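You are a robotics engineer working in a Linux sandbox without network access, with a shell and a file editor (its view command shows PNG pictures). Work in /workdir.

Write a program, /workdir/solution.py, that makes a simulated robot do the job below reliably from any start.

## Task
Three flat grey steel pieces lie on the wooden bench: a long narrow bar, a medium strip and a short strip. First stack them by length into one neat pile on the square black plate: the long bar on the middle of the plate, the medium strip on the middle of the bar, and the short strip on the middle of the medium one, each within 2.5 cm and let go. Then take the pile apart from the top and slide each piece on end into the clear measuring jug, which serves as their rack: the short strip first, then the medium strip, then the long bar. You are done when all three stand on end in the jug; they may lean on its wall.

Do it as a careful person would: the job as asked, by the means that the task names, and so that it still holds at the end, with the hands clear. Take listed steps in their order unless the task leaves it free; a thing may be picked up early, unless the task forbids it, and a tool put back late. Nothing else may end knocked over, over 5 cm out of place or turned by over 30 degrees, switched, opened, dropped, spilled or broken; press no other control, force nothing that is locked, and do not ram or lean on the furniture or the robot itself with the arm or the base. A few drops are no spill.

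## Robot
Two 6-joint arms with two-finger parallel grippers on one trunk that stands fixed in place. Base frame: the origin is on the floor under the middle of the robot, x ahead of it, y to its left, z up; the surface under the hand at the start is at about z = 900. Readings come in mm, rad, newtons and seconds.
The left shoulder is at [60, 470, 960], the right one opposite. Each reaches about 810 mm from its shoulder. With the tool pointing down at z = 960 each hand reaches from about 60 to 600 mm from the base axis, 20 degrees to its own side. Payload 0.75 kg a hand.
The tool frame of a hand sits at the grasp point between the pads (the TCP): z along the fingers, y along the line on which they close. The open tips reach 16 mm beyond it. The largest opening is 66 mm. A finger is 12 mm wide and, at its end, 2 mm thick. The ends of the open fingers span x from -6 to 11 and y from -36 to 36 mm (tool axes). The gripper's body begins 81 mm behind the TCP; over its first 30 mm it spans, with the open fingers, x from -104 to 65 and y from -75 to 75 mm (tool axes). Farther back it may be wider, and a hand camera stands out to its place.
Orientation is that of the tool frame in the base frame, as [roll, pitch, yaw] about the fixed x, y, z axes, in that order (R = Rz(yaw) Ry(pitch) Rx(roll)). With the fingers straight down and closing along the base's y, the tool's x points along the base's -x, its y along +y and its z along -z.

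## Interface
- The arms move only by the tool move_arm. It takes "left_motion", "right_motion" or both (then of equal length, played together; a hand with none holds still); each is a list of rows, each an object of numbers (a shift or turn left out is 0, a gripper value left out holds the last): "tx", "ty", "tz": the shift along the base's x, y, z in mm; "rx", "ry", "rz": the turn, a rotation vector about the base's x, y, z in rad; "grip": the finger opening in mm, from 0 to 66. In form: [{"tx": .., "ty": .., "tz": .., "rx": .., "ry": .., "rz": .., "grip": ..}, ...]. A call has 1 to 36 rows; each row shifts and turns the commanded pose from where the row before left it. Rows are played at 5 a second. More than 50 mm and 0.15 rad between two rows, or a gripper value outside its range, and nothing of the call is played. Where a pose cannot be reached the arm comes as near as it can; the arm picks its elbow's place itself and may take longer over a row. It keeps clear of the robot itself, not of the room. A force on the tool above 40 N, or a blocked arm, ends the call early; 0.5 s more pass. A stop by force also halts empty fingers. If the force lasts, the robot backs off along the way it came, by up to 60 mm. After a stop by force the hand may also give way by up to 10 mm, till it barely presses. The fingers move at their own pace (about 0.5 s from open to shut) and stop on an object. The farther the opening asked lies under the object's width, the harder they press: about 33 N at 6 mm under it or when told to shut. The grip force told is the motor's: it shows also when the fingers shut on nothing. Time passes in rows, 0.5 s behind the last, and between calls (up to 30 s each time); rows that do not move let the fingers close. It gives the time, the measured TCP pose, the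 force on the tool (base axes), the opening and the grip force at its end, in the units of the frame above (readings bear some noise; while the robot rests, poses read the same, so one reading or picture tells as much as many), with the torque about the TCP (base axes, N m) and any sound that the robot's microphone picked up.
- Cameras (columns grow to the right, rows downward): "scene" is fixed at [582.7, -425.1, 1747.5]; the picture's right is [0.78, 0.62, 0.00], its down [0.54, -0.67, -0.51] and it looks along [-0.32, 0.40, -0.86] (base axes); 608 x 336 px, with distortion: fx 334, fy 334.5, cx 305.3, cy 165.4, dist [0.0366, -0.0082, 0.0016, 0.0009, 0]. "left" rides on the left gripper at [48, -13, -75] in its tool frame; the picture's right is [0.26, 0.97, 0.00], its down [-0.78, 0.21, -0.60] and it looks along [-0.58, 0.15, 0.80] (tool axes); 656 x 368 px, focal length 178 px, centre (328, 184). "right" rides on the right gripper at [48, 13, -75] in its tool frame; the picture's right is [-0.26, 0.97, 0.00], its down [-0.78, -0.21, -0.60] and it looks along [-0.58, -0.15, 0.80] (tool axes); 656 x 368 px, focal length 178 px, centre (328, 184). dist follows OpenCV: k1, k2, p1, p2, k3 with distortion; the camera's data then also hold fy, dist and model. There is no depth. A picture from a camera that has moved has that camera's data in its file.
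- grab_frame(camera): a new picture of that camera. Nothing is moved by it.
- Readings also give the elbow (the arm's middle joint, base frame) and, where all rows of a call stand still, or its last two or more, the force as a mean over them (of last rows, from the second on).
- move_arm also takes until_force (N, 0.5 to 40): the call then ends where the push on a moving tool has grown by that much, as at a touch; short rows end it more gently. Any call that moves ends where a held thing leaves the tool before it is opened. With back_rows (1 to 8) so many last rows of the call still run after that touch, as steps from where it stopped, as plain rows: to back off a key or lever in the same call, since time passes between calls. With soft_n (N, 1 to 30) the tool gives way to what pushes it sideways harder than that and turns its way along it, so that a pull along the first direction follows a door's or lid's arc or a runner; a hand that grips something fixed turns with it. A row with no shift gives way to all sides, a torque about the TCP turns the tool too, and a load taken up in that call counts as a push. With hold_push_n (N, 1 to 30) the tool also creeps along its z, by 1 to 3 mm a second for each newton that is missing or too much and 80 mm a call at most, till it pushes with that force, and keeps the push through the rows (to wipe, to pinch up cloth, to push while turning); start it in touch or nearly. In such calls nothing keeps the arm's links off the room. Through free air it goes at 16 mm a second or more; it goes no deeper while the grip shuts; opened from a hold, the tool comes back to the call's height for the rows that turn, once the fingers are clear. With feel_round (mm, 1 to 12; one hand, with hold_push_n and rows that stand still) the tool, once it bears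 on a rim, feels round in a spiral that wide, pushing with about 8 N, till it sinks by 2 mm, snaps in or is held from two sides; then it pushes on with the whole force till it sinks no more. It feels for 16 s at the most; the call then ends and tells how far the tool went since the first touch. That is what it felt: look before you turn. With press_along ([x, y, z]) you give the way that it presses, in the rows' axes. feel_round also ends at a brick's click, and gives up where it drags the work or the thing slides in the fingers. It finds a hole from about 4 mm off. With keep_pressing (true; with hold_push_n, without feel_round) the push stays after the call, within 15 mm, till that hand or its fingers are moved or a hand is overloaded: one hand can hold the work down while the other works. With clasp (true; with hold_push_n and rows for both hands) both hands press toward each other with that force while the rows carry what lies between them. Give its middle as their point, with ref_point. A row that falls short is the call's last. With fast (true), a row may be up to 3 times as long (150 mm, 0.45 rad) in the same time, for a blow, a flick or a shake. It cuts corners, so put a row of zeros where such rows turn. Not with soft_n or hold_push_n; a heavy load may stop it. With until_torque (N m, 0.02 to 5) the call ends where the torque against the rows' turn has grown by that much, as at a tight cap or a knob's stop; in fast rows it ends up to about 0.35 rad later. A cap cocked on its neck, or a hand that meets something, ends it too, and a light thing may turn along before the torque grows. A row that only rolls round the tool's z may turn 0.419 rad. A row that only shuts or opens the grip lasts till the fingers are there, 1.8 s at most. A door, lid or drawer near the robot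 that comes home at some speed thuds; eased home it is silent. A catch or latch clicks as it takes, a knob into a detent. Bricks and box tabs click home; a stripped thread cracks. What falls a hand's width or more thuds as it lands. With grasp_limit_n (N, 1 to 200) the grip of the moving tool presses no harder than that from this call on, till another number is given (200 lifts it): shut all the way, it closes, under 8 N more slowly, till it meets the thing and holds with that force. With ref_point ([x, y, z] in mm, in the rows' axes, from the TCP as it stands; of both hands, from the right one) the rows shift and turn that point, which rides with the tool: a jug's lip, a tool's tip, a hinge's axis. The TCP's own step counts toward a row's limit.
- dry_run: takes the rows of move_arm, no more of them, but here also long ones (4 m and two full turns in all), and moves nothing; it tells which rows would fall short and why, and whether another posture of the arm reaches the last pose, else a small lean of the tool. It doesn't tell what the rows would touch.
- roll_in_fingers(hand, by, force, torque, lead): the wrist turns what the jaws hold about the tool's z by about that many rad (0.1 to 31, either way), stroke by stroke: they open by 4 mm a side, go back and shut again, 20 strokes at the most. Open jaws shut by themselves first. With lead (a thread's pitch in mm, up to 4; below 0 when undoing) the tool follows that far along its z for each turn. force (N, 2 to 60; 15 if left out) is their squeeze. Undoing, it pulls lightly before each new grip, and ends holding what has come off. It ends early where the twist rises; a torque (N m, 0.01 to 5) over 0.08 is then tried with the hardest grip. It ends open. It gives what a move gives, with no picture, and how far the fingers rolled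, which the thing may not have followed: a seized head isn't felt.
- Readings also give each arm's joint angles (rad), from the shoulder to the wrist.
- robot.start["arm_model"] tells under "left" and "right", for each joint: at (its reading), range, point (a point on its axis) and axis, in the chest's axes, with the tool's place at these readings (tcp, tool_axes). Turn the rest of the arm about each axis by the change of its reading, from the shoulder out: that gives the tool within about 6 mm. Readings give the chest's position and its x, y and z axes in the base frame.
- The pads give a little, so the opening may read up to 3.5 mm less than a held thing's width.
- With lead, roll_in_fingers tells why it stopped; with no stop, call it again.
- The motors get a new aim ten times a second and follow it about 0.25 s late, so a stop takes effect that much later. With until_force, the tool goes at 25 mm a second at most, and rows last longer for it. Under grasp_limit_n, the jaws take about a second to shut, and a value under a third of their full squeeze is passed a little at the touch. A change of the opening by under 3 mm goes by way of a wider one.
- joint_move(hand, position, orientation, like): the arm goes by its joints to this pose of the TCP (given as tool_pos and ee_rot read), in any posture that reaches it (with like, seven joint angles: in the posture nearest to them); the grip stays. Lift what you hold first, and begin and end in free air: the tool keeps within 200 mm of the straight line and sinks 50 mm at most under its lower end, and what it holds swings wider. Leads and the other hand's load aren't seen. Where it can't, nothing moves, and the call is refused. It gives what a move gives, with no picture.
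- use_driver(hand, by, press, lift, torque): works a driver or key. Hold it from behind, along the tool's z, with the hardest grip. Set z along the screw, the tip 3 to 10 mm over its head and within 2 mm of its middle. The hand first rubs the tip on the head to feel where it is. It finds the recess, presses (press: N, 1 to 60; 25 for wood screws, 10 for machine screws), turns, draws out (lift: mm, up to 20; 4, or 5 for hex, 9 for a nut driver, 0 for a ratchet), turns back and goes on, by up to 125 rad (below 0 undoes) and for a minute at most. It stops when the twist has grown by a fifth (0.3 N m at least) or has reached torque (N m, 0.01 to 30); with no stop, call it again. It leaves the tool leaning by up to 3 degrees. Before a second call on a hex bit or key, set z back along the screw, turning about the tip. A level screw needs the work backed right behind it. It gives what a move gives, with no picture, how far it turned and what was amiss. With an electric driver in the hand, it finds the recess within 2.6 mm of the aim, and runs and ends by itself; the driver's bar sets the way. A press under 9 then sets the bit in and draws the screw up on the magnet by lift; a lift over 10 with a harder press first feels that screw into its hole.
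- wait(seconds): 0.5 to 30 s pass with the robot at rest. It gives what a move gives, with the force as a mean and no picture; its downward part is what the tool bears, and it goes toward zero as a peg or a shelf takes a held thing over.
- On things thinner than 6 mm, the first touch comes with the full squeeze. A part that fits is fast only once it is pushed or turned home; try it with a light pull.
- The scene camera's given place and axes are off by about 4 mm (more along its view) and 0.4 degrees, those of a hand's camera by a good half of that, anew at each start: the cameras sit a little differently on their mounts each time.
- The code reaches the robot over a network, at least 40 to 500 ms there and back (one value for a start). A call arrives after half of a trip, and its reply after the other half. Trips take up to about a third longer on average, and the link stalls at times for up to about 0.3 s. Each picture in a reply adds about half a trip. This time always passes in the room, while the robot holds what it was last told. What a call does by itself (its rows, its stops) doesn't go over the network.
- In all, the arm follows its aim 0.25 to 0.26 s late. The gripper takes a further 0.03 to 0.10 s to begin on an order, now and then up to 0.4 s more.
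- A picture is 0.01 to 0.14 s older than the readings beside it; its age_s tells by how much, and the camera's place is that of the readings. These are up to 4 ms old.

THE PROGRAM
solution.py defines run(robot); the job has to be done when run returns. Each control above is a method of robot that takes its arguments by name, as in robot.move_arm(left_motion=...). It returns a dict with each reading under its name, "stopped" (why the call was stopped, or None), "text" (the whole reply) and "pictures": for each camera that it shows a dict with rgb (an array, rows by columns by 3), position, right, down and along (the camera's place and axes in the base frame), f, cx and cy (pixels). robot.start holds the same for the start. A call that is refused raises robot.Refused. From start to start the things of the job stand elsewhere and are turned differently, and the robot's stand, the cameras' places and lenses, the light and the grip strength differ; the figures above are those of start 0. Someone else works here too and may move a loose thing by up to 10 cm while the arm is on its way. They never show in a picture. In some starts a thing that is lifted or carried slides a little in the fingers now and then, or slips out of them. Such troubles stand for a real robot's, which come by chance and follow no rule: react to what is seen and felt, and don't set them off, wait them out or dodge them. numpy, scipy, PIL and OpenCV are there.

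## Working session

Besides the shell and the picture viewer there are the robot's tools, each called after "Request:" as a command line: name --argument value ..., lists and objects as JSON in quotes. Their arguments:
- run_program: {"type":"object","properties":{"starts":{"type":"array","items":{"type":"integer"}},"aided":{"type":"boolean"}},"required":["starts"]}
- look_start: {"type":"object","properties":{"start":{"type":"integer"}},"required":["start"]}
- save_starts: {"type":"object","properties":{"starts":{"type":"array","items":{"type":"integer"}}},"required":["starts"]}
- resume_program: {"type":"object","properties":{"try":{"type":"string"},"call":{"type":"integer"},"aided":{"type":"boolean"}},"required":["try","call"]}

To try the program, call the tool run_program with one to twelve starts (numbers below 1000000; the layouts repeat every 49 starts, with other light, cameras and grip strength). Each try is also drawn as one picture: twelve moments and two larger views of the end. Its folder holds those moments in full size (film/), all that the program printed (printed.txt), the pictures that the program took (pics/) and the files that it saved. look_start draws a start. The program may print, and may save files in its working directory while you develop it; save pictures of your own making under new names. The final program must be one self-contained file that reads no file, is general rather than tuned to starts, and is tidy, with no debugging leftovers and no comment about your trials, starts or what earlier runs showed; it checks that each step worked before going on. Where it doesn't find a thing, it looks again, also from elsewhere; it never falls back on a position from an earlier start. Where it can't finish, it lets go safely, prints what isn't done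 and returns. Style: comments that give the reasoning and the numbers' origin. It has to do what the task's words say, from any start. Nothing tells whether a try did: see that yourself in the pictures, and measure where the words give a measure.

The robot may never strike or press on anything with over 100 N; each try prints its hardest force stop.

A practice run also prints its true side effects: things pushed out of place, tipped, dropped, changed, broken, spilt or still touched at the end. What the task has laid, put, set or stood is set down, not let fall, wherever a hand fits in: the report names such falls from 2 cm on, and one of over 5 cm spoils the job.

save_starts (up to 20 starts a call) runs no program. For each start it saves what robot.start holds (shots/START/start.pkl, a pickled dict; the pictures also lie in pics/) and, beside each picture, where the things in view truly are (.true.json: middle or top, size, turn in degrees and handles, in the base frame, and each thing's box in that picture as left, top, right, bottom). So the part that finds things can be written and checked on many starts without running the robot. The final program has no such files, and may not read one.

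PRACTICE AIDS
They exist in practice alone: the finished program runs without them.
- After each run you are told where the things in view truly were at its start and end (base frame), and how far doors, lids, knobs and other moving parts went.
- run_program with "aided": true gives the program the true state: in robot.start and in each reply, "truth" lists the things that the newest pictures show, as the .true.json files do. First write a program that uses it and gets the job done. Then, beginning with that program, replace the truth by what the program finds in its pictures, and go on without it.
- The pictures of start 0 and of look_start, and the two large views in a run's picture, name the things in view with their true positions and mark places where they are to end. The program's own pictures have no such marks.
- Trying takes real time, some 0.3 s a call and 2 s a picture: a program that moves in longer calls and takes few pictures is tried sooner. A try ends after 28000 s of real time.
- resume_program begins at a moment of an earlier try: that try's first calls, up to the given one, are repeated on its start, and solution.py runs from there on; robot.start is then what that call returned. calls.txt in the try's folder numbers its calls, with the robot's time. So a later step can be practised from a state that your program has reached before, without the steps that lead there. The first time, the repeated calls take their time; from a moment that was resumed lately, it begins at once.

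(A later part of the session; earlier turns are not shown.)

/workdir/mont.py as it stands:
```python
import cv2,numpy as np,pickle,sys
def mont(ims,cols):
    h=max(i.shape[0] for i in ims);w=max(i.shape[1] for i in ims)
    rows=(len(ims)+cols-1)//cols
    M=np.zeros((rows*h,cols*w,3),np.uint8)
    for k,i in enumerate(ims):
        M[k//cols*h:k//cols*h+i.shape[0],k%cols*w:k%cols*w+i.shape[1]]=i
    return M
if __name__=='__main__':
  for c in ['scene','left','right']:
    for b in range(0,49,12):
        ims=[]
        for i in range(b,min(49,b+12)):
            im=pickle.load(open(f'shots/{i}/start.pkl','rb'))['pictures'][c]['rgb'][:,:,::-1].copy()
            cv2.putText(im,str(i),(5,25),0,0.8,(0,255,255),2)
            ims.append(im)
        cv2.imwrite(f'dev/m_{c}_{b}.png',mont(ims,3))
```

View /workdir/dev/m_left_0.png

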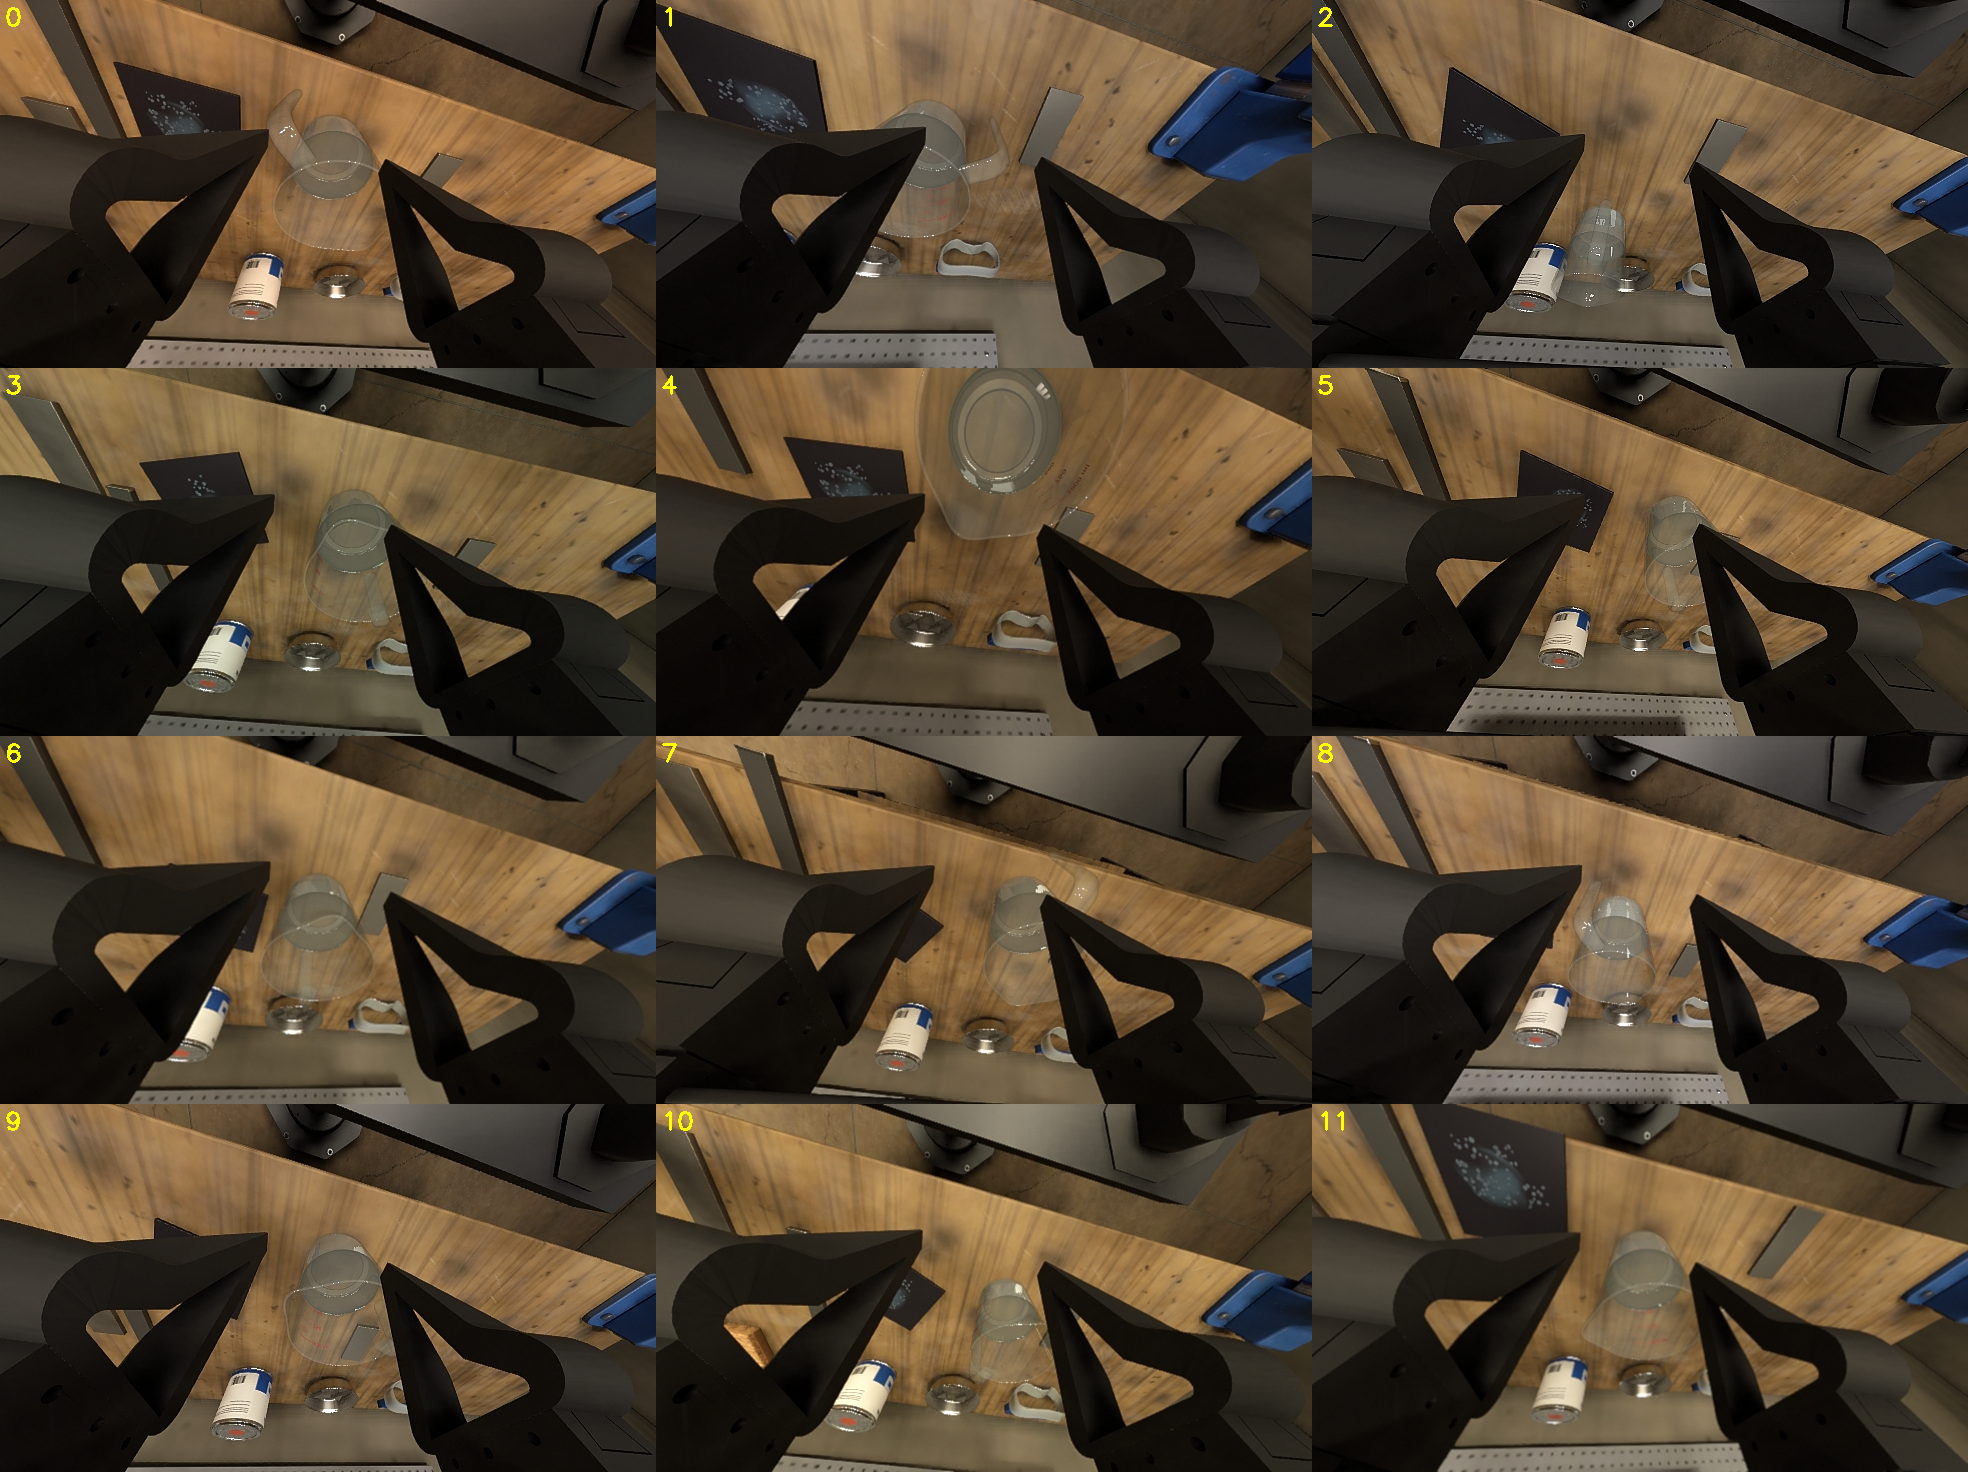

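```bash
cd /workdir; cat > dv.py <<'E'
import json,pickle,numpy as np,cv2
from mont import mont
def load(i):
    s=pickle.load(open(f'/workdir/shots/{i}/start.pkl','rb'))
    T={}
    for c in ['scene','left','right']:
        for t in json.load(open(f'/workdir/shots/{i}/pics/000_{c}.true.json'))['things']:
            T[t['name']]=t
    return s,T
def proj(p,P):
    P=np.asarray(P,float)-np.asarray(p['position'])
    x=P@np.asarray(p['right']);y=P@np.asarray(p['down']);z=P@np.asarray(p['along'])
    z=np.maximum(z,1)
    x=x/z;y=y/z
    if 'dist' in p:
        k1,k2,p1,p2,k3=p['dist'];r2=x*x+y*y;g=1+k1*r2+k2*r2*r2+k3*r2**3
        x,y=x*g+2*p1*x*y+p2*(r2+2*x*x),y*g+p1*(r2+2*y*y)+2*p2*x*y
    return np.stack([p['cx']+p['f']*x,p['cy']+p.get('fy',p['f'])*y],-1)
def rect(t,z=None):
    a=np.radians(t['yaw']);u=np.array([np.cos(a),np.sin(a),0]);v=np.array([-np.sin(a),np.cos(a),0])
    c=np.array(t['centre'],float);c[2]=t['foot_top_z'][1] if z is None else z
    L,W=t['size'][:2]
    return np.array([c+u*L/2*i+v*W/2*j for i,j in [(1,1),(1,-1),(-1,-1),(-1,1)]])
def circ(c,r,z,n=60):
    a=np.linspace(0,2*np.pi,n);return np.stack([c[0]+r*np.cos(a),c[1]+r*np.sin(a),z+0*a],-1)
def draw(im,p,P,col,s=1,closed=True):
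    cv2.polylines(im,[np.round(((proj(p,P)+.5)*s-.5)*16).clip(-1e6,1e6).astype(np.int32)],closed,col,1,cv2.LINE_AA,4)
PIECES=['sawn flat bar','long butt strip','short butt strip','scaly cover plate']
def overlay(p,T,s=1):
    im=cv2.resize(p['rgb'][:,:,::-1],None,fx=s,fy=s,interpolation=cv2.INTER_CUBIC)
    for n in PIECES:
        if n in T: draw(im,p,rect(T[n]),(0,255,0),s)
    j=T['water jug'];draw(im,p,circ(j['centre'],60,1045),(0,255,255),s);draw(im,p,circ(j['centre'],50,900),(0,255,255),s)
    return im
E
python3 -c "
from dv import *
ims=[]
for i in [0,4,8]:
    s,T=load(i)
    for c in ['left','right','scene']:
        ims.append(overlay(s['pictures'][c],T))
cv2.imwrite('dev/a.png',mont(ims,3))
s,T=load(4)
cv2.imwrite('dev/b.png',cv2.resize(s['pictures']['left']['rgb'][:,:,::-1],None,fx=2.5,fy=2.5,interpolation=cv2.INTER_CUBIC))
"
```

```text
(no output)
```

View /workdir/dev/a.png

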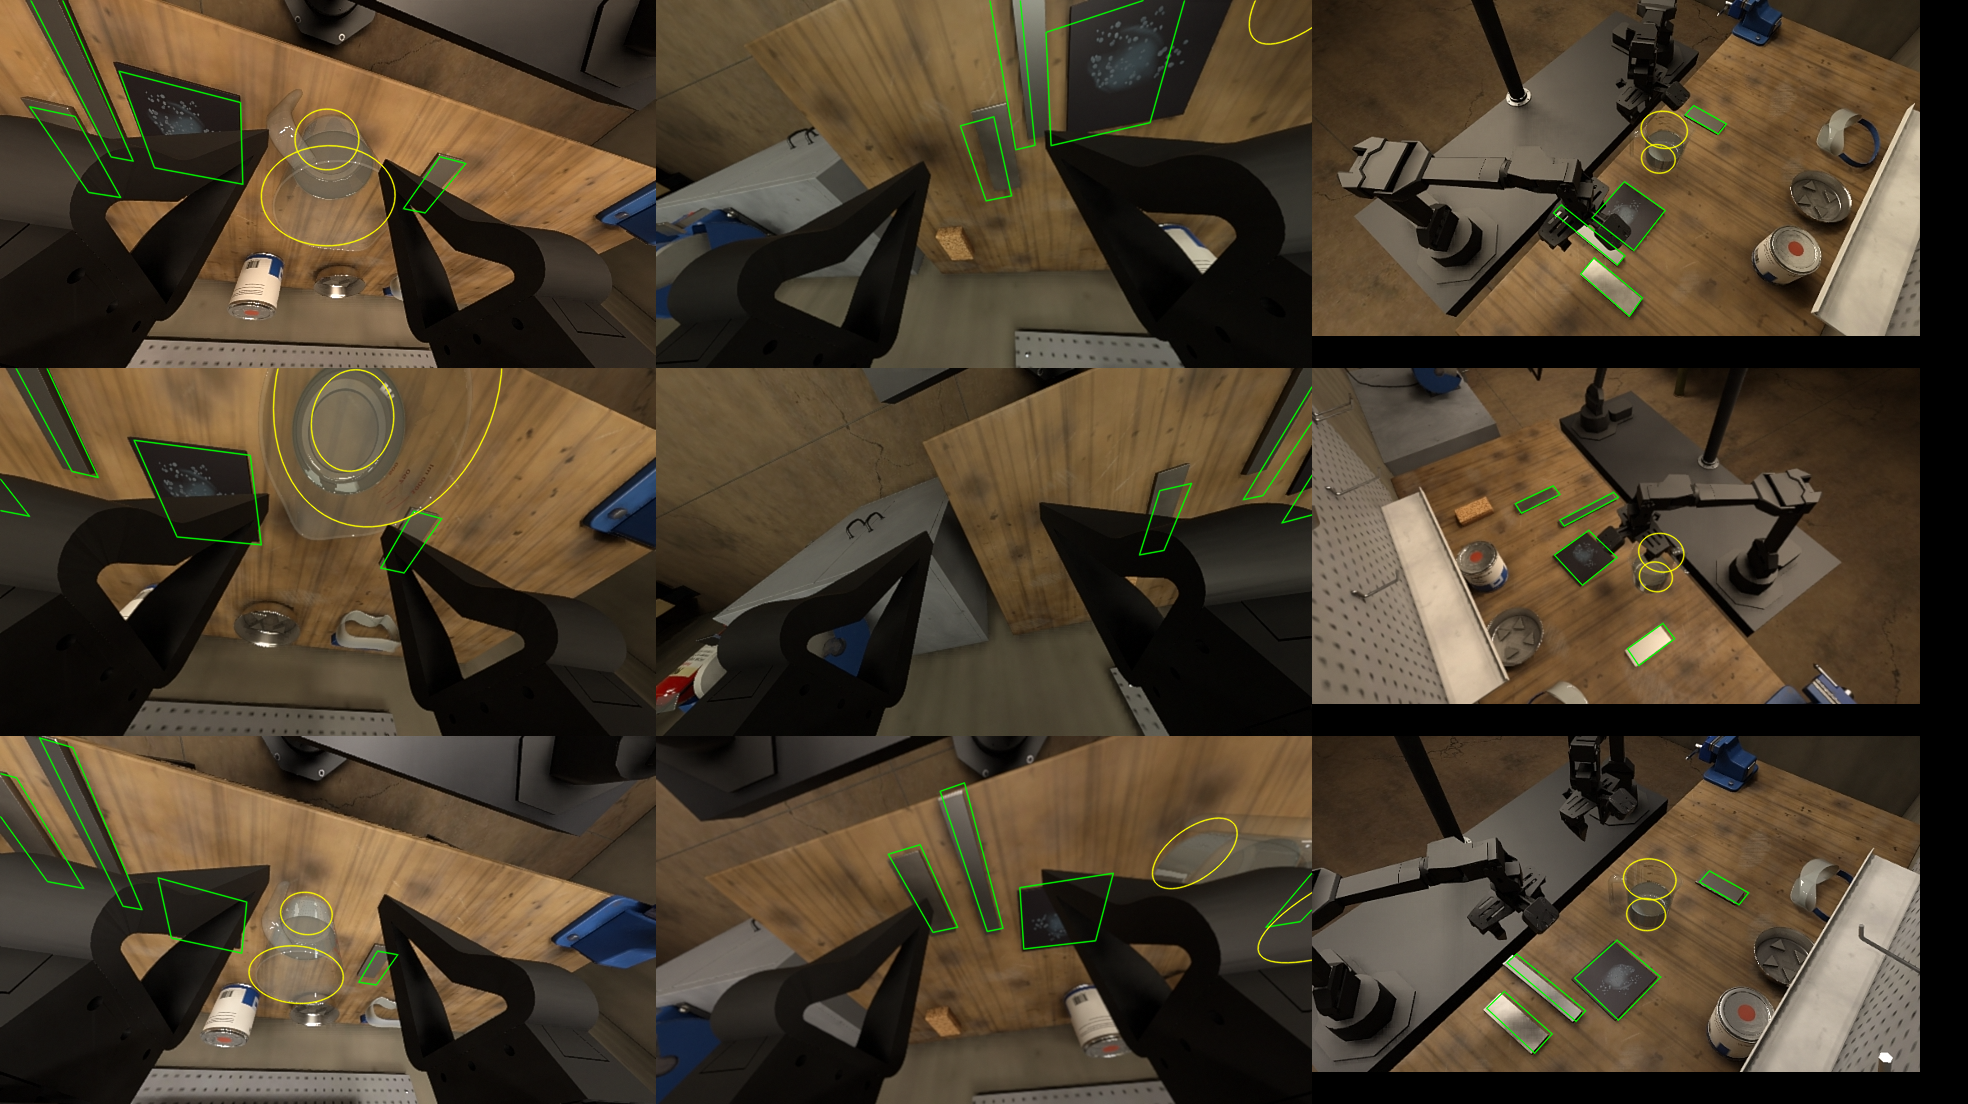

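View /workdir/dev/b.png

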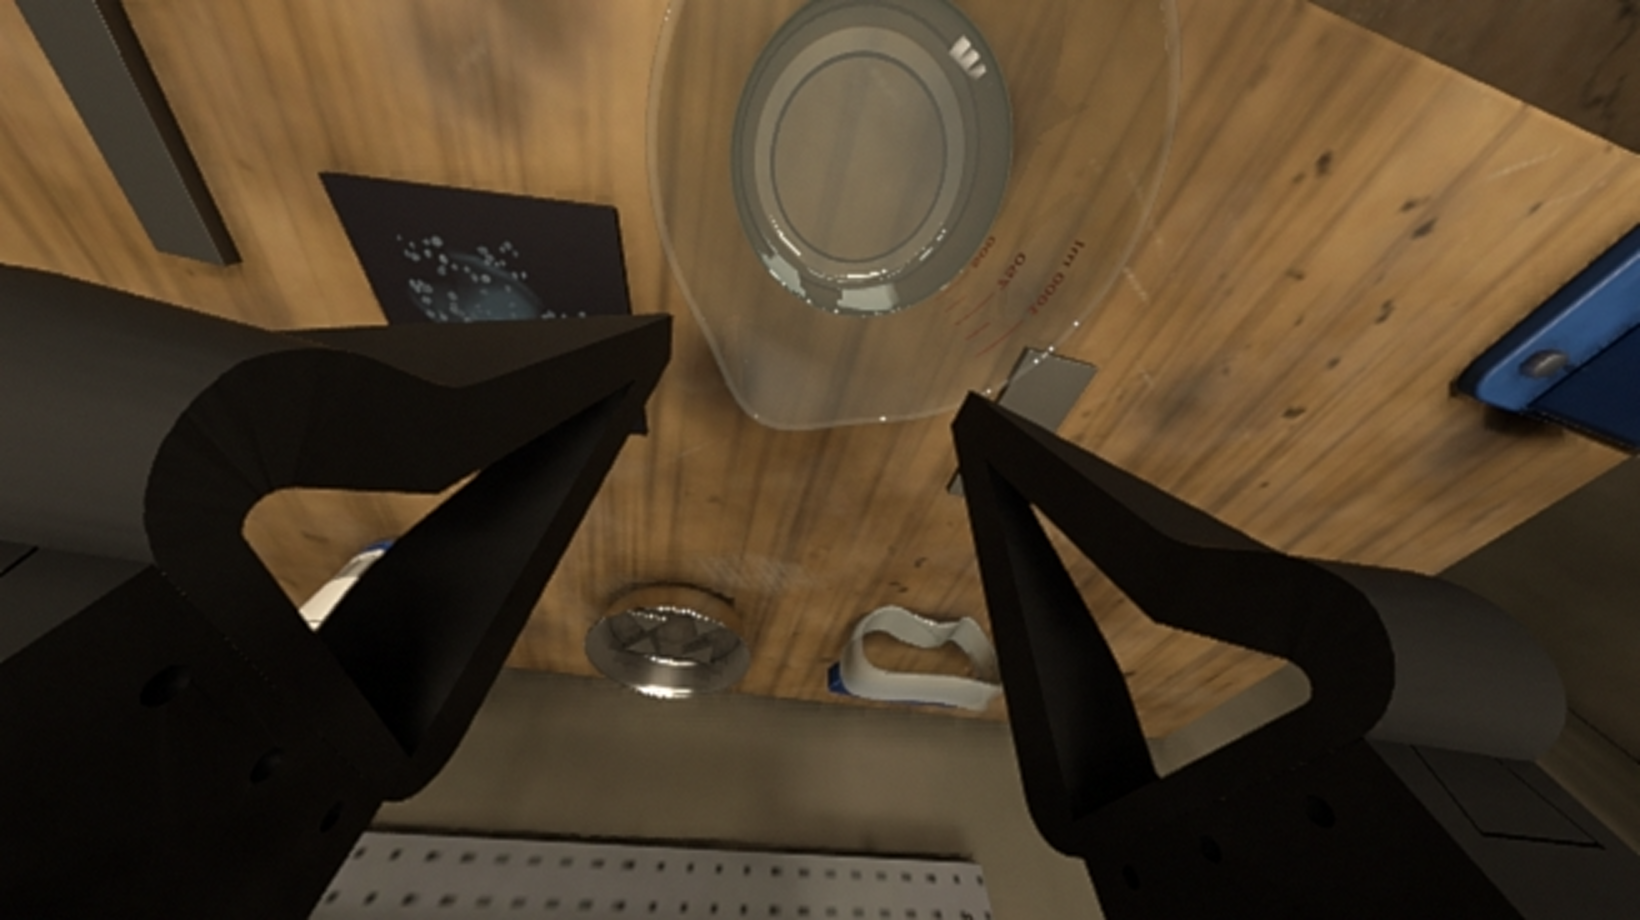

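```bash
cd /workdir; cat > exp_common.py <<'E'
import numpy as np, pickle, time, cv2
from scipy.spatial.transform import Rotation as Rot
np.set_printoptions(precision=1, suppress=True, linewidth=200)
def Rz(a): return Rot.from_rotvec([0,0,a]).as_matrix()
def Ry(a): return Rot.from_rotvec([0,a,0]).as_matrix()
def Rx(a): return Rot.from_rotvec([a,0,0]).as_matrix()
DOWN=np.diag([-1.,1,-1])
def tool(yaw,tilt=0): return Rz(np.radians(yaw))@Ry(-np.radians(tilt))@DOWN
class X:
    def __init__(s,robot):
        s.r=robot; s.last=robot.start; s.log=[]; s.T={}
        s.cmd={h:s.pose(h) for h in('left','right')}
        s.upd(robot.start)
    def upd(s,r):
        s.last=r
        tr=r.get('truth')
        if tr:
            if isinstance(tr,dict): tr=tr.get('things',tr)
            for t in tr: s.T[t['name']]=t
    def pose(s,h):
        return np.array(s.last[h+'_tool_pos']),Rot.from_euler('xyz',s.last[h+'_ee_rot']).as_matrix()
    def show(s,h,tag):
        r=s.last;p,R=s.pose(h);c,C=s.cmd[h]
        print(f"{tag} t={r['clock']:.1f} p={p} err={p-c} rot={np.degrees(Rot.from_matrix(R@C.T).as_rotvec())} F={r[h+'_contact_force']} T={r[h+'_wrist_torque']} w={r[h+'_gripper_width']} ff={r[h+'_finger_force']} stop={r['stopped']}")
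    def path(s,h,pts,grip=None,tag='',**kw):
        p0,R0=s.cmd[h];rows=[]
        for p,R in pts:
            d=p-p0;w=Rot.from_matrix(R@R0.T).as_rotvec()
            row=dict(zip(['tx','ty','tz','rx','ry','rz'],map(float,[*d,*w])))
            if grip is not None: row['grip']=grip
            rows.append(row);p0,R0=p,R
        for k in range(0,len(rows),36):
            s.upd(s.r.move_arm(**{h+'_motion':rows[k:k+36]},**kw))
        s.cmd[h]=(p0,R0)
        s.show(h,tag)
        if s.last['stopped']: print(s.last['text'][:600]); s.cmd[h]=s.pose(h)
    def go(s,h,p=None,R=None,step=30,rs=0.12,grip=None,tag='',**kw):
        p0,R0=s.cmd[h]
        p=p0 if p is None else np.array(p,float);R=R0 if R is None else R
        w=Rot.from_matrix(R@R0.T).as_rotvec()
        n=int(max(1,np.ceil(np.linalg.norm(p-p0)/step),np.ceil(np.linalg.norm(w)/rs)))
        s.path(h,[(p0+(p-p0)*k/n,Rot.from_rotvec(w*k/n).as_matrix()@R0) for k in range(1,n+1)],grip,tag,**kw)
    def snap(s,cam,tag=''):
        r=s.r.grab_frame(camera=cam)
        tr=r.get('truth')
        if tr:
            if isinstance(tr,dict): tr=tr.get('things',tr)
            for t in tr: s.T[t['name']]=t
        s.log.append(dict(tag=tag,cam=cam,pic=dict(r['pictures'][cam]),state={k:v for k,v in s.last.items() if k not in('pictures','truth')},T=dict(s.T)))
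        return r
    def th(s,n):
        t=s.T[n];print('   ',n,{k:v for k,v in t.items() if k not in('name','box','size')})
    def save(s): pickle.dump(s.log,open('log.pkl','wb'))
BAR,MED,SHORT,PLATE,JUG='sawn flat bar','long butt strip','short butt strip','scaly cover plate','water jug'
E
cat > e1.py <<'E'
def run(robot):
    x=X(robot);h='right'
    print(type(robot.start['truth']), str(robot.start['truth'])[:300])
    c=np.array(x.T[MED]['centre'])
    t0=time.time()
    x.go(h,[c[0],c[1],1000],tool(0),tag='above')
    print(time.time()-t0, list(x.last.keys()), list(x.last['pictures'].keys()), type(x.last['pictures']))
    print(x.last['text'])
    x.go(h,tag='zero')
    x.go(h,tag='zero')
    r=x.snap(h); print(list(r.keys())); print(r['text'])
    x.go(h,[c[0],c[1],950],tag='950');x.snap(h)
    x.go(h,[c[0],c[1],935],tag='935')
    for z in [930,927,924,921,918,915,912,909]:
        x.go(h,[c[0],c[1],z],tag=str(z))
    x.snap(h);x.snap('scene');x.th(MED)
    x.go(h,[c[0],c[1],920],tag='up')
    x.go(h,grip=0,tag='close');x.snap(h);x.th(MED)
    x.go(h,[c[0],c[1],1000],step=10,tag='lift');x.snap(h);x.snap('scene');x.th(MED)
    x.upd(robot.wait(seconds=10));x.show(h,'wait');x.snap(h);x.th(MED)
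    x.go(h,[c[0],c[1],910],step=10,tag='down',until_force=6);x.snap(h);x.th(MED)
    x.go(h,grip=66,tag='open');x.snap(h);x.th(MED)
    x.go(h,[c[0],c[1],950],tag='up')
    c=np.array(x.T[MED]['centre'])
    x.go(h,[c[0]-60,c[1],950],tag='end')
    x.go(h,[c[0]-60,c[1],918],step=10,tag='down')
    x.go(h,grip=0,tag='close');x.snap(h);x.th(MED)
    for z in [940,970,1000,1040,1080]:
        x.go(h,[c[0]-60,c[1],z],step=10,tag='lift');x.snap(h);x.th(MED)
    x.snap('scene')
    x.save()
E
cat exp_common.py e1.py > solution.py
```

```text
(no output)
```

Request:
run_program --starts '[0]' --aided true

```text
start 0: the program ran to its end; ended at 56 s after 45 calls; force stops 0; side effects: none; picture: runs/004_start0/film.png
truly, at the start (base frame, mm): sawn flat bar middle [341.0, -247.0, 905.0], turned 180.0 degrees; scaly cover plate middle [390.0, -137.0, 903.0], turned 180.0 degrees; long butt strip middle [469.0, -309.0, 904.0], turned 180.0 degrees; short butt strip middle [384.0, 268.0, 904.0], turned 180.0 degrees; water jug middle [349.0, 60.0, 972.0], turned -136.0 degrees; sanding block middle [700.0, -467.0, 915.0], turned 180.0 degrees
truly, at the end (base frame, mm): sawn flat bar middle [341.0, -247.0, 905.0], turned 180.0 degrees; scaly cover plate middle [390.0, -137.0, 903.0], turned 180.0 degrees; long butt strip middle [470.0, -312.0, 904.0], turned 179.0 degrees; short butt strip middle [384.0, 268.0, 904.0], turned 180.0 degrees; water jug middle [349.0, 60.0, 972.0], turned -136.0 degrees
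-9.3, -5.0, -7.3]
right_wrist_torque: [0.24, -0.29, -0.02]
right_gripper_width: 49.6
right_finger_force: 32.3
right_joint angles: [0.375, 0.316, 0.0, 1.41, 0.003, 1.457, 0.377]
right_elbow: [19
    long butt strip {'centre': [470.0, -313.0, 965.0], 'yaw': -180.0, 'tilt': 3, 'foot_top_z': [957.0, 972.0]}
open t=38.4 p=[ 467.3 -309.4  980.4] err=[0.1 0.  0. ] rot=[0. 0. 0.] F=[-1.6, 0.1, -0.4] T=[-0.09, 0.21, -0.02] w=65.9 ff=0.0 stop=None
    long butt strip {'centre': [470.0, -312.0, 904.0], 'yaw': 179.0, 'tilt': 0, 'foot_top_z': [900.0, 908.0]}
up t=40.2 p=[ 470.2 -308.   959.9] err=[1.2 1.  9.9] rot=[ 0.5 -1.1 -0. ] F=[1.0, 1.2, 6.0] T=[-0.09, 0.32, -0.01] w=65.9 ff=0.0 stop=None
end t=41.4 p=[ 411.9 -312.3  944.9] err=[ 1.9 -0.3 -5.1] rot=[-0.5  0.6 -0.1] F=[14.5, 4.7, 0.0] T=[-0.17, 0.21, 0.08] w=65.9 ff=0.1 stop=None
down t=43.1 p=[ 411.6 -311.5  928.9] err=[ 1.6  0.5 10.9] rot=[ 0.5 -1.3 -0. ] F=[1.8, 0.7, 7.3] T=[-0.21, 0.25, -0.01] w=65.9 ff=0.1 stop=None
close t=44.5 p=[ 410.7 -311.8  926.5] err=[0.7 0.2 8.5] rot=[ 0.4 -1.1 -0. ] F=[0.9, 1.0, 4.3] T=[-0.23, 0.18, 0.0] w=0.1 ff=22.7 stop=None
    long butt strip {'centre': [470.0, -312.0, 904.0], 'yaw': 179.0, 'tilt': 0, 'foot_top_z': [900.0, 908.0]}
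lift t=46.7 p=[ 408.9 -312.5  936. ] err=[-1.1 -0.5 -4. ] rot=[-0.2  0.3  0. ] F=[-2.9, -1.6, -6.6] T=[0.02, -0.33, 0.0] w=0.1 ff=22.9 stop=None
    long butt strip {'centre': [470.0, -312.0, 904.0], 'yaw': 179.0, 'tilt': 0, 'foot_top_z': [900.0, 908.0]}
lift t=48.6 p=[ 409.6 -312.4  961. ] err=[-0.4 -0.4 -9. ] rot=[-0.5  1.   0. ] F=[2.2, 0.4, -9.2] T=[0.1, -0.31, 0.03] w=0.1 ff=22.9 stop=None
    long butt strip {'centre': [470.0, -312.0, 904.0], 'yaw': 179.0, 'tilt': 0, 'foot_top_z': [900.0, 908.0]}
lift t=50.6 p=[ 411.7 -311.6  992.3] err=[ 1.7  0.4 -7.7] rot=[-0.5  1.   0. ] F=[1.6, 0.1, -8.2] T=[0.12, -0.32, 0.03] w=0.1 ff=23.2 stop=None
    long butt strip {'centre': [470.0, -312.0, 904.0], 'yaw': 179.0, 'tilt': 0, 'foot_top_z': [900.0, 908.0]}
lift t=52.9 p=[ 412.8 -311.1 1031.6] err=[ 2.8  0.9 -8.4] rot=[-0.5  1.   0. ] F=[2.3, 0.0, -7.7] T=[0.11, -0.34, 0.03] w=0.1 ff=23.5 stop=None
    long butt strip {'centre': [470.0, -312.0, 904.0], 'yaw': 179.0, 'tilt': 0, 'foot_top_z': [900.0, 908.0]}
lift t=55.0 p=[ 413.  -310.2 1074.2] err=[ 3.   1.8 -5.8] rot=[-0.3  0.6 -0.1] F=[-1.8, -2.2, -8.2] T=[0.16, -0.33, 0.05] w=0.1 ff=24.2 stop=None
    long butt strip {'centre': [470.0, -312.0, 904.0], 'yaw': 179.0, 'tilt': 0, 'foot_top_z': [900.0, 908.0]}
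```

```bash
cd /workdir; ls runs/004_start0 runs/004_start0/pics | head -40; head -c 9000 runs/004_start0/printed.txt | cut -c1-260; head -20 runs/004_start0/calls.txt | cut -c1-200
```

```text
runs/004_start0:
calls.txt
film
film.png
log.pkl
pics
printed.txt
solution.py

runs/004_start0/pics:
000_left.json
000_left.png
000_right.json
000_right.png
000_scene.json
000_scene.png
004_right.json
004_right.png
007_right.json
007_right.png
018_right.json
018_right.png
019_scene.json
019_scene.png
022_right.json
022_right.png
025_right.json
025_right.png
026_scene.json
026_scene.png
029_right.json
029_right.png
031_right.json
031_right.png
033_right.json
033_right.png
039_right.json
039_right.png
042_right.json
042_right.png
<class 'list'> [{'name': 'sawn flat bar', 'centre': [341.0, -247.0, 905.0], 'size': [220.0, 30.0, 10.0], 'yaw': 180.0, 'tilt': 0, 'foot_top_z': [900.0, 910.0]}, {'name': 'scaly cover plate', 'centre': [390.0, -137.0, 903.0], 'size': [140.0, 140.0, 6.0], 'yaw':
above t=1.7 p=[ 462.4 -309.3 1000.5] err=[-6.6 -0.3  0.5] rot=[ 0.1  0.3 -0.2] F=[-16.0, -3.7, -4.2] T=[0.0, 0.37, -0.03] w=66.0 ff=0.0 stop=None
2.433992385864258 ['stopped', 'text', 'clock', 'left_tool_pos', 'left_ee_rot', 'left_contact_force', 'left_wrist_torque', 'left_gripper_width', 'left_finger_force', 'left_joint angles', 'left_elbow', 'right_tool_pos', 'right_ee_rot', 'right_contact_force', 'ri
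clock: 1.7
left_tool_pos: [287.5, 42.6, 1088.5]
left_ee_rot: [3.126, -0.004, 3.14]
left_contact_force: [4.3, -6.5, 4.6]
left_wrist_torque: [0.1, 0.12, -0.03]
left_gripper_width: 65.7
left_finger_force: 0.1
left_joint angles: [1.084, 0.538, 0.0, 0.688, -0.003, 1.93, 1.08]
left_elbow: [156.3, 291.3, 1187.7]
right_tool_pos: [462.4, -309.3, 1000.5]
right_ee_rot: [3.14, -0.005, 3.138]
right_contact_force: [-16.0, -3.7, -4.2]
right_wrist_torque: [0.0, 0.37, -0.03]
right_gripper_width: 66.0
right_finger_force: 0.0
right_joint angles: [0.379, 0.265, 0.0, 1.419, 0.003, 1.463, 0.38]
right_elbow: [187.5, -419.7, 1231.9]
right joints allow a turn about the tool's z of: [2.618, -3.316]
chest position: [0.0, 0.1, 960.1]
chest axes: [[1.0, 0.0, 0.0], [0.0, 1.0, 0.0], [0.0, 0.0, 1.0]]
zero t=2.8 p=[ 463.2 -309.7 1000. ] err=[-5.8 -0.7  0. ] rot=[ 0.1  0.2 -0.2] F=[-14.5, -4.5, -3.8] T=[-0.04, 0.36, -0.03] w=66.0 ff=0.0 stop=None
zero t=4.0 p=[ 463.5 -309.7 1000.1] err=[-5.5 -0.7  0.1] rot=[ 0.1  0.2 -0.2] F=[-13.2, -4.9, -2.5] T=[-0.03, 0.36, -0.04] w=66.0 ff=0.0 stop=None
['stopped', 'text', 'taken', 'truth', 'pictures']
taken
950 t=5.8 p=[ 467.  -308.3  955.8] err=[-2.   0.7  5.8] rot=[ 0.4 -0.5 -0.2] F=[1.5, -0.7, 6.4] T=[-0.02, 0.3, 0.0] w=66.0 ff=0.1 stop=None
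935 t=7.5 p=[ 467.5 -308.   939.5] err=[-1.5  1.   4.5] rot=[ 0.4 -0.6 -0.2] F=[2.6, -0.2, 5.5] T=[0.01, 0.35, -0.02] w=66.0 ff=0.2 stop=None
930 t=8.5 p=[ 467.6 -307.8  934.1] err=[-1.4  1.2  4.1] rot=[ 0.4 -0.5 -0.2] F=[2.2, 0.5, 6.2] T=[-0.04, 0.34, 0.01] w=66.0 ff=0.0 stop=None
927 t=9.6 p=[ 467.5 -307.5  930.9] err=[-1.5  1.5  3.9] rot=[ 0.4 -0.5 -0.2] F=[1.7, 0.4, 5.5] T=[-0.12, 0.35, -0.03] w=66.0 ff=0.0 stop=None
924 t=10.7 p=[ 467.2 -308.2  927.9] err=[-1.8  0.8  3.9] rot=[ 0.4 -0.5 -0.2] F=[2.2, 0.8, 6.8] T=[-0.08, 0.33, -0.01] w=66.0 ff=0.0 stop=None
921 t=11.7 p=[ 467.6 -307.7  925.4] err=[-1.4  1.3  4.4] rot=[ 0.3 -0.5 -0.2] F=[1.7, -0.5, 6.3] T=[-0.01, 0.39, -0.01] w=66.0 ff=0.0 stop=None
918 t=12.8 p=[ 467.9 -308.   922.3] err=[-1.1  1.   4.3] rot=[ 0.3 -0.5 -0.2] F=[1.9, 0.6, 5.7] T=[-0.04, 0.34, -0.01] w=66.0 ff=0.0 stop=None
915 t=13.8 p=[ 467.2 -308.   920.4] err=[-1.8  1.   5.4] rot=[ 0.3 -0.5 -0.2] F=[1.8, 0.7, 5.4] T=[-0.01, 0.31, 0.0] w=66.0 ff=0.0 stop=None
912 t=14.9 p=[ 467.6 -307.9  919.5] err=[-1.4  1.1  7.5] rot=[ 0.4 -0.6 -0.1] F=[1.2, 0.9, 10.9] T=[0.0, 0.4, 0.02] w=65.8 ff=0.1 stop=None
909 t=15.9 p=[ 468.  -307.8  919.3] err=[-1.   1.2 10.3] rot=[ 0.4 -0.7  0.3] F=[7.0, 1.9, 17.4] T=[0.15, 0.58, 0.24] w=65.7 ff=0.0 stop=None
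    long butt strip {'centre': [469.0, -309.0, 904.0], 'yaw': 180.0, 'tilt': 0, 'foot_top_z': [900.0, 908.0]}
up t=18.0 p=[ 467.3 -308.2  919.6] err=[-1.7  0.8 -0.4] rot=[ 0.4 -0.6 -0.4] F=[-4.4, -0.8, -0.1] T=[0.14, -0.42, 0.0] w=65.9 ff=0.0 stop=None
close t=19.8 p=[ 466.1 -308.6  919.8] err=[-2.9  0.4 -0.2] rot=[ 0.4 -0.2 -0.2] F=[-5.6, -1.9, -0.1] T=[0.39, -0.3, -0.04] w=49.9 ff=32.8 stop=None
    long butt strip {'centre': [469.0, -311.0, 904.0], 'yaw': -179.0, 'tilt': 0, 'foot_top_z': [900.0, 908.0]}
lift t=22.8 p=[ 467.  -309.   976.6] err=[ -2.    0.  -23.4] rot=[-0.9  2.8 -0.2] F=[2.7, 0.7, -13.3] T=[0.29, -0.25, -0.01] w=49.6 ff=32.3 stop=None
    long butt strip {'centre': [469.0, -313.0, 961.0], 'yaw': -180.0, 'tilt': 3, 'foot_top_z': [954.0, 969.0]}
wait t=34.7 p=[ 468.  -309.1  981.5] err=[ -1.   -0.1 -18.5] rot=[-0.7  2.2 -0.2] F=[8.5, 2.4, -8.1] T=[0.19, -0.13, 0.01] w=49.6 ff=32.1 stop=None
    long butt strip {'centre': [470.0, -313.0, 966.0], 'yaw': -180.0, 'tilt': 3, 'foot_top_z': [959.0, 973.0]}
down t=36.6 p=[ 467.2 -309.4  980.4] err=[-1.8 -0.4 70.4] rot=[-0.8  2.3 -0.2] F=[-9.3, -5.0, -7.3] T=[0.24, -0.29, -0.02] w=49.6 ff=32.3 stop=stopped in row 1 (right hand): the force on the tool changed by as much as was asked; the commanded pose now lies on 
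clock: 36.6
left_tool_pos: [287.3, 42.3, 1086.9]
left_ee_rot: [3.128, -0.007, 3.14]
left_contact_force: [7.4, -15.8, 11.7]
left_wrist_torque: [0.44, 0.17, -0.01]
left_gripper_width: 65.7
left_finger_force: 0.1
left_joint angles: [1.082, 0.536, 0.0, 0.698, 0.0, 1.923, 1.08]
left_elbow: [155.8, 290.8, 1189.0]
right_tool_pos: [467.2, -309.4, 980.4]
right_ee_rot: [-3.128, -0.04, 3.138]
right_contact_force: [-9.3, -5.0, -7.3]
right_wrist_torque: [0.24, -0.29, -0.02]
right_gripper_width: 49.6
right_finger_force: 32.3
right_joint angles: [0.375, 0.316, 0.0, 1.41, 0.003, 1.457, 0.377]
right_elbow: [19
    long butt strip {'centre': [470.0, -313.0, 965.0], 'yaw': -180.0, 'tilt': 3, 'foot_top_z': [957.0, 972.0]}
open t=38.4 p=[ 467.3 -309.4  980.4] err=[0.1 0.  0. ] rot=[0. 0. 0.] F=[-1.6, 0.1, -0.4] T=[-0.09, 0.21, -0.02] w=65.9 ff=0.0 stop=None
    long butt strip {'centre': [470.0, -312.0, 904.0], 'yaw': 179.0, 'tilt': 0, 'foot_top_z': [900.0, 908.0]}
up t=40.2 p=[ 470.2 -308.   959.9] err=[1.2 1.  9.9] rot=[ 0.5 -1.1 -0. ] F=[1.0, 1.2, 6.0] T=[-0.09, 0.32, -0.01] w=65.9 ff=0.0 stop=None
end t=41.4 p=[ 411.9 -312.3  944.9] err=[ 1.9 -0.3 -5.1] rot=[-0.5  0.6 -0.1] F=[14.5, 4.7, 0.0] T=[-0.17, 0.21, 0.08] w=65.9 ff=0.1 stop=None
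down t=43.1 p=[ 411.6 -311.5  928.9] err=[ 1.6  0.5 10.9] rot=[ 0.5 -1.3 -0. ] F=[1.8, 0.7, 7.3] T=[-0.21, 0.25, -0.01] w=65.9 ff=0.1 stop=None
close t=44.5 p=[ 410.7 -311.8  926.5] err=[0.7 0.2 8.5] rot=[ 0.4 -1.1 -0. ] F=[0.9, 1.0, 4.3] T=[-0.23, 0.18, 0.0] w=0.1 ff=22.7 stop=None
    long butt strip {'centre': [470.0, -312.0, 904.0], 'yaw': 179.0, 'tilt': 0, 'foot_top_z': [900.0, 908.0]}
lift t=46.7 p=[ 408.9 -312.5  936. ] err=[-1.1 -0.5 -4. ] rot=[-0.2  0.3  0. ] F=[-2.9, -1.6, -6.6] T=[0.02, -0.33, 0.0] w=0.1 ff=22.9 stop=None
    long butt strip {'centre': [470.0, -312.0, 904.0], 'yaw': 179.0, 'tilt': 0, 'foot_top_z': [900.0, 908.0]}
lift t=48.6 p=[ 409.6 -312.4  961. ] err=[-0.4 -0.4 -9. ] rot=[-0.5  1.   0. ] F=[2.2, 0.4, -9.2] T=[0.1, -0.31, 0.03] w=0.1 ff=22.9 stop=None
    long butt strip {'centre': [470.0, -312.0, 904.0], 'yaw': 179.0, 'tilt': 0, 'foot_top_z': [900.0, 908.0]}
lift t=50.6 p=[ 411.7 -311.6  992.3] err=[ 1.7  0.4 -7.7] rot=[-0.5  1.   0. ] F=[1.6, 0.1, -8.2] T=[0.12, -0.32, 0.03] w=0.1 ff=23.2 stop=None
    long butt strip {'centre': [470.0, -312.0, 904.0], 'yaw': 179.0, 'tilt': 0, 'foot_top_z': [900.0, 908.0]}
lift t=52.9 p=[ 412.8 -311.1 1031.6] err=[ 2.8  0.9 -8.4] rot=[-0.5  1.   0. ] F=[2.3, 0.0, -7.7] T=[0.11, -0.34, 0.03] w=0.1 ff=23.5 stop=None
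    long butt strip {'centre': [470.0, -312.0, 904.0], 'yaw': 179.0, 'tilt': 0, 'foot_top_z': [900.0, 908.0]}
lift t=55.0 p=[ 413.  -310.2 1074.2] err=[ 3.   1.8 -5.8] rot=[-0.3  0.6 -0.1] F=[-1.8, -2.2, -8.2] T=[0.16, -0.33, 0.05] w=0.1 ff=24.2 stop=None
    long butt strip {'centre': [470.0, -312.0, 904.0], 'yaw': 179.0, 'tilt': 0, 'foot_top_z': [900.0, 908.0]}
1 1.7 s move_arm
2 2.8 s move_arm
3 4.0 s move_arm
4 4.4 s grab_frame
5 5.8 s move_arm
6 6.2 s grab_frame
7 7.5 s move_arm
8 8.5 s move_arm
9 9.6 s move_arm
10 10.7 s move_arm
11 11.7 s move_arm
12 12.8 s move_arm
13 13.8 s move_arm
14 14.9 s move_arm
15 15.9 s move_arm
16 16.3 s grab_frame
17 16.8 s grab_frame
18 18.0 s move_arm
19 19.8 s move_arm
20 20.1 s grab_frame
```

```bash
cd /workdir; sed -n 3p runs/004_start0/printed.txt | cut -c400-; grep -A1 "stopped in row" runs/004_start0/printed.txt | tail -2; python3 -c "
from dv import *
L=pickle.load(open('runs/004_start0/log.pkl','rb'))
print([(k,l['cam']) for k,l in enumerate(L)])
cv2.imwrite('dev/a.png',mont([L[k]['pic']['rgb'][:,:,::-1] for k in [0,1,2,4,5,6,10,11,15]],3))
"
```

```text
ool's z of", 'chest position', 'chest axes', 'truth', 'pictures'] [] <class 'dict'>
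down t=36.6 p=[ 467.2 -309.4  980.4] err=[-1.8 -0.4 70.4] rot=[-0.8  2.3 -0.2] F=[-9.3, -5.0, -7.3] T=[0.24, -0.29, -0.02] w=49.6 ff=32.3 stop=stopped in row 1 (right hand): the force on the tool changed by as much as was asked; the commanded pose now lies on the row's line, as far along as the tool got
clock: 36.6
[(0, 'right'), (1, 'right'), (2, 'right'), (3, 'scene'), (4, 'right'), (5, 'right'), (6, 'scene'), (7, 'right'), (8, 'right'), (9, 'right'), (10, 'right'), (11, 'right'), (12, 'right'), (13, 'right'), (14, 'right'), (15, 'right'), (16, 'scene')]
```

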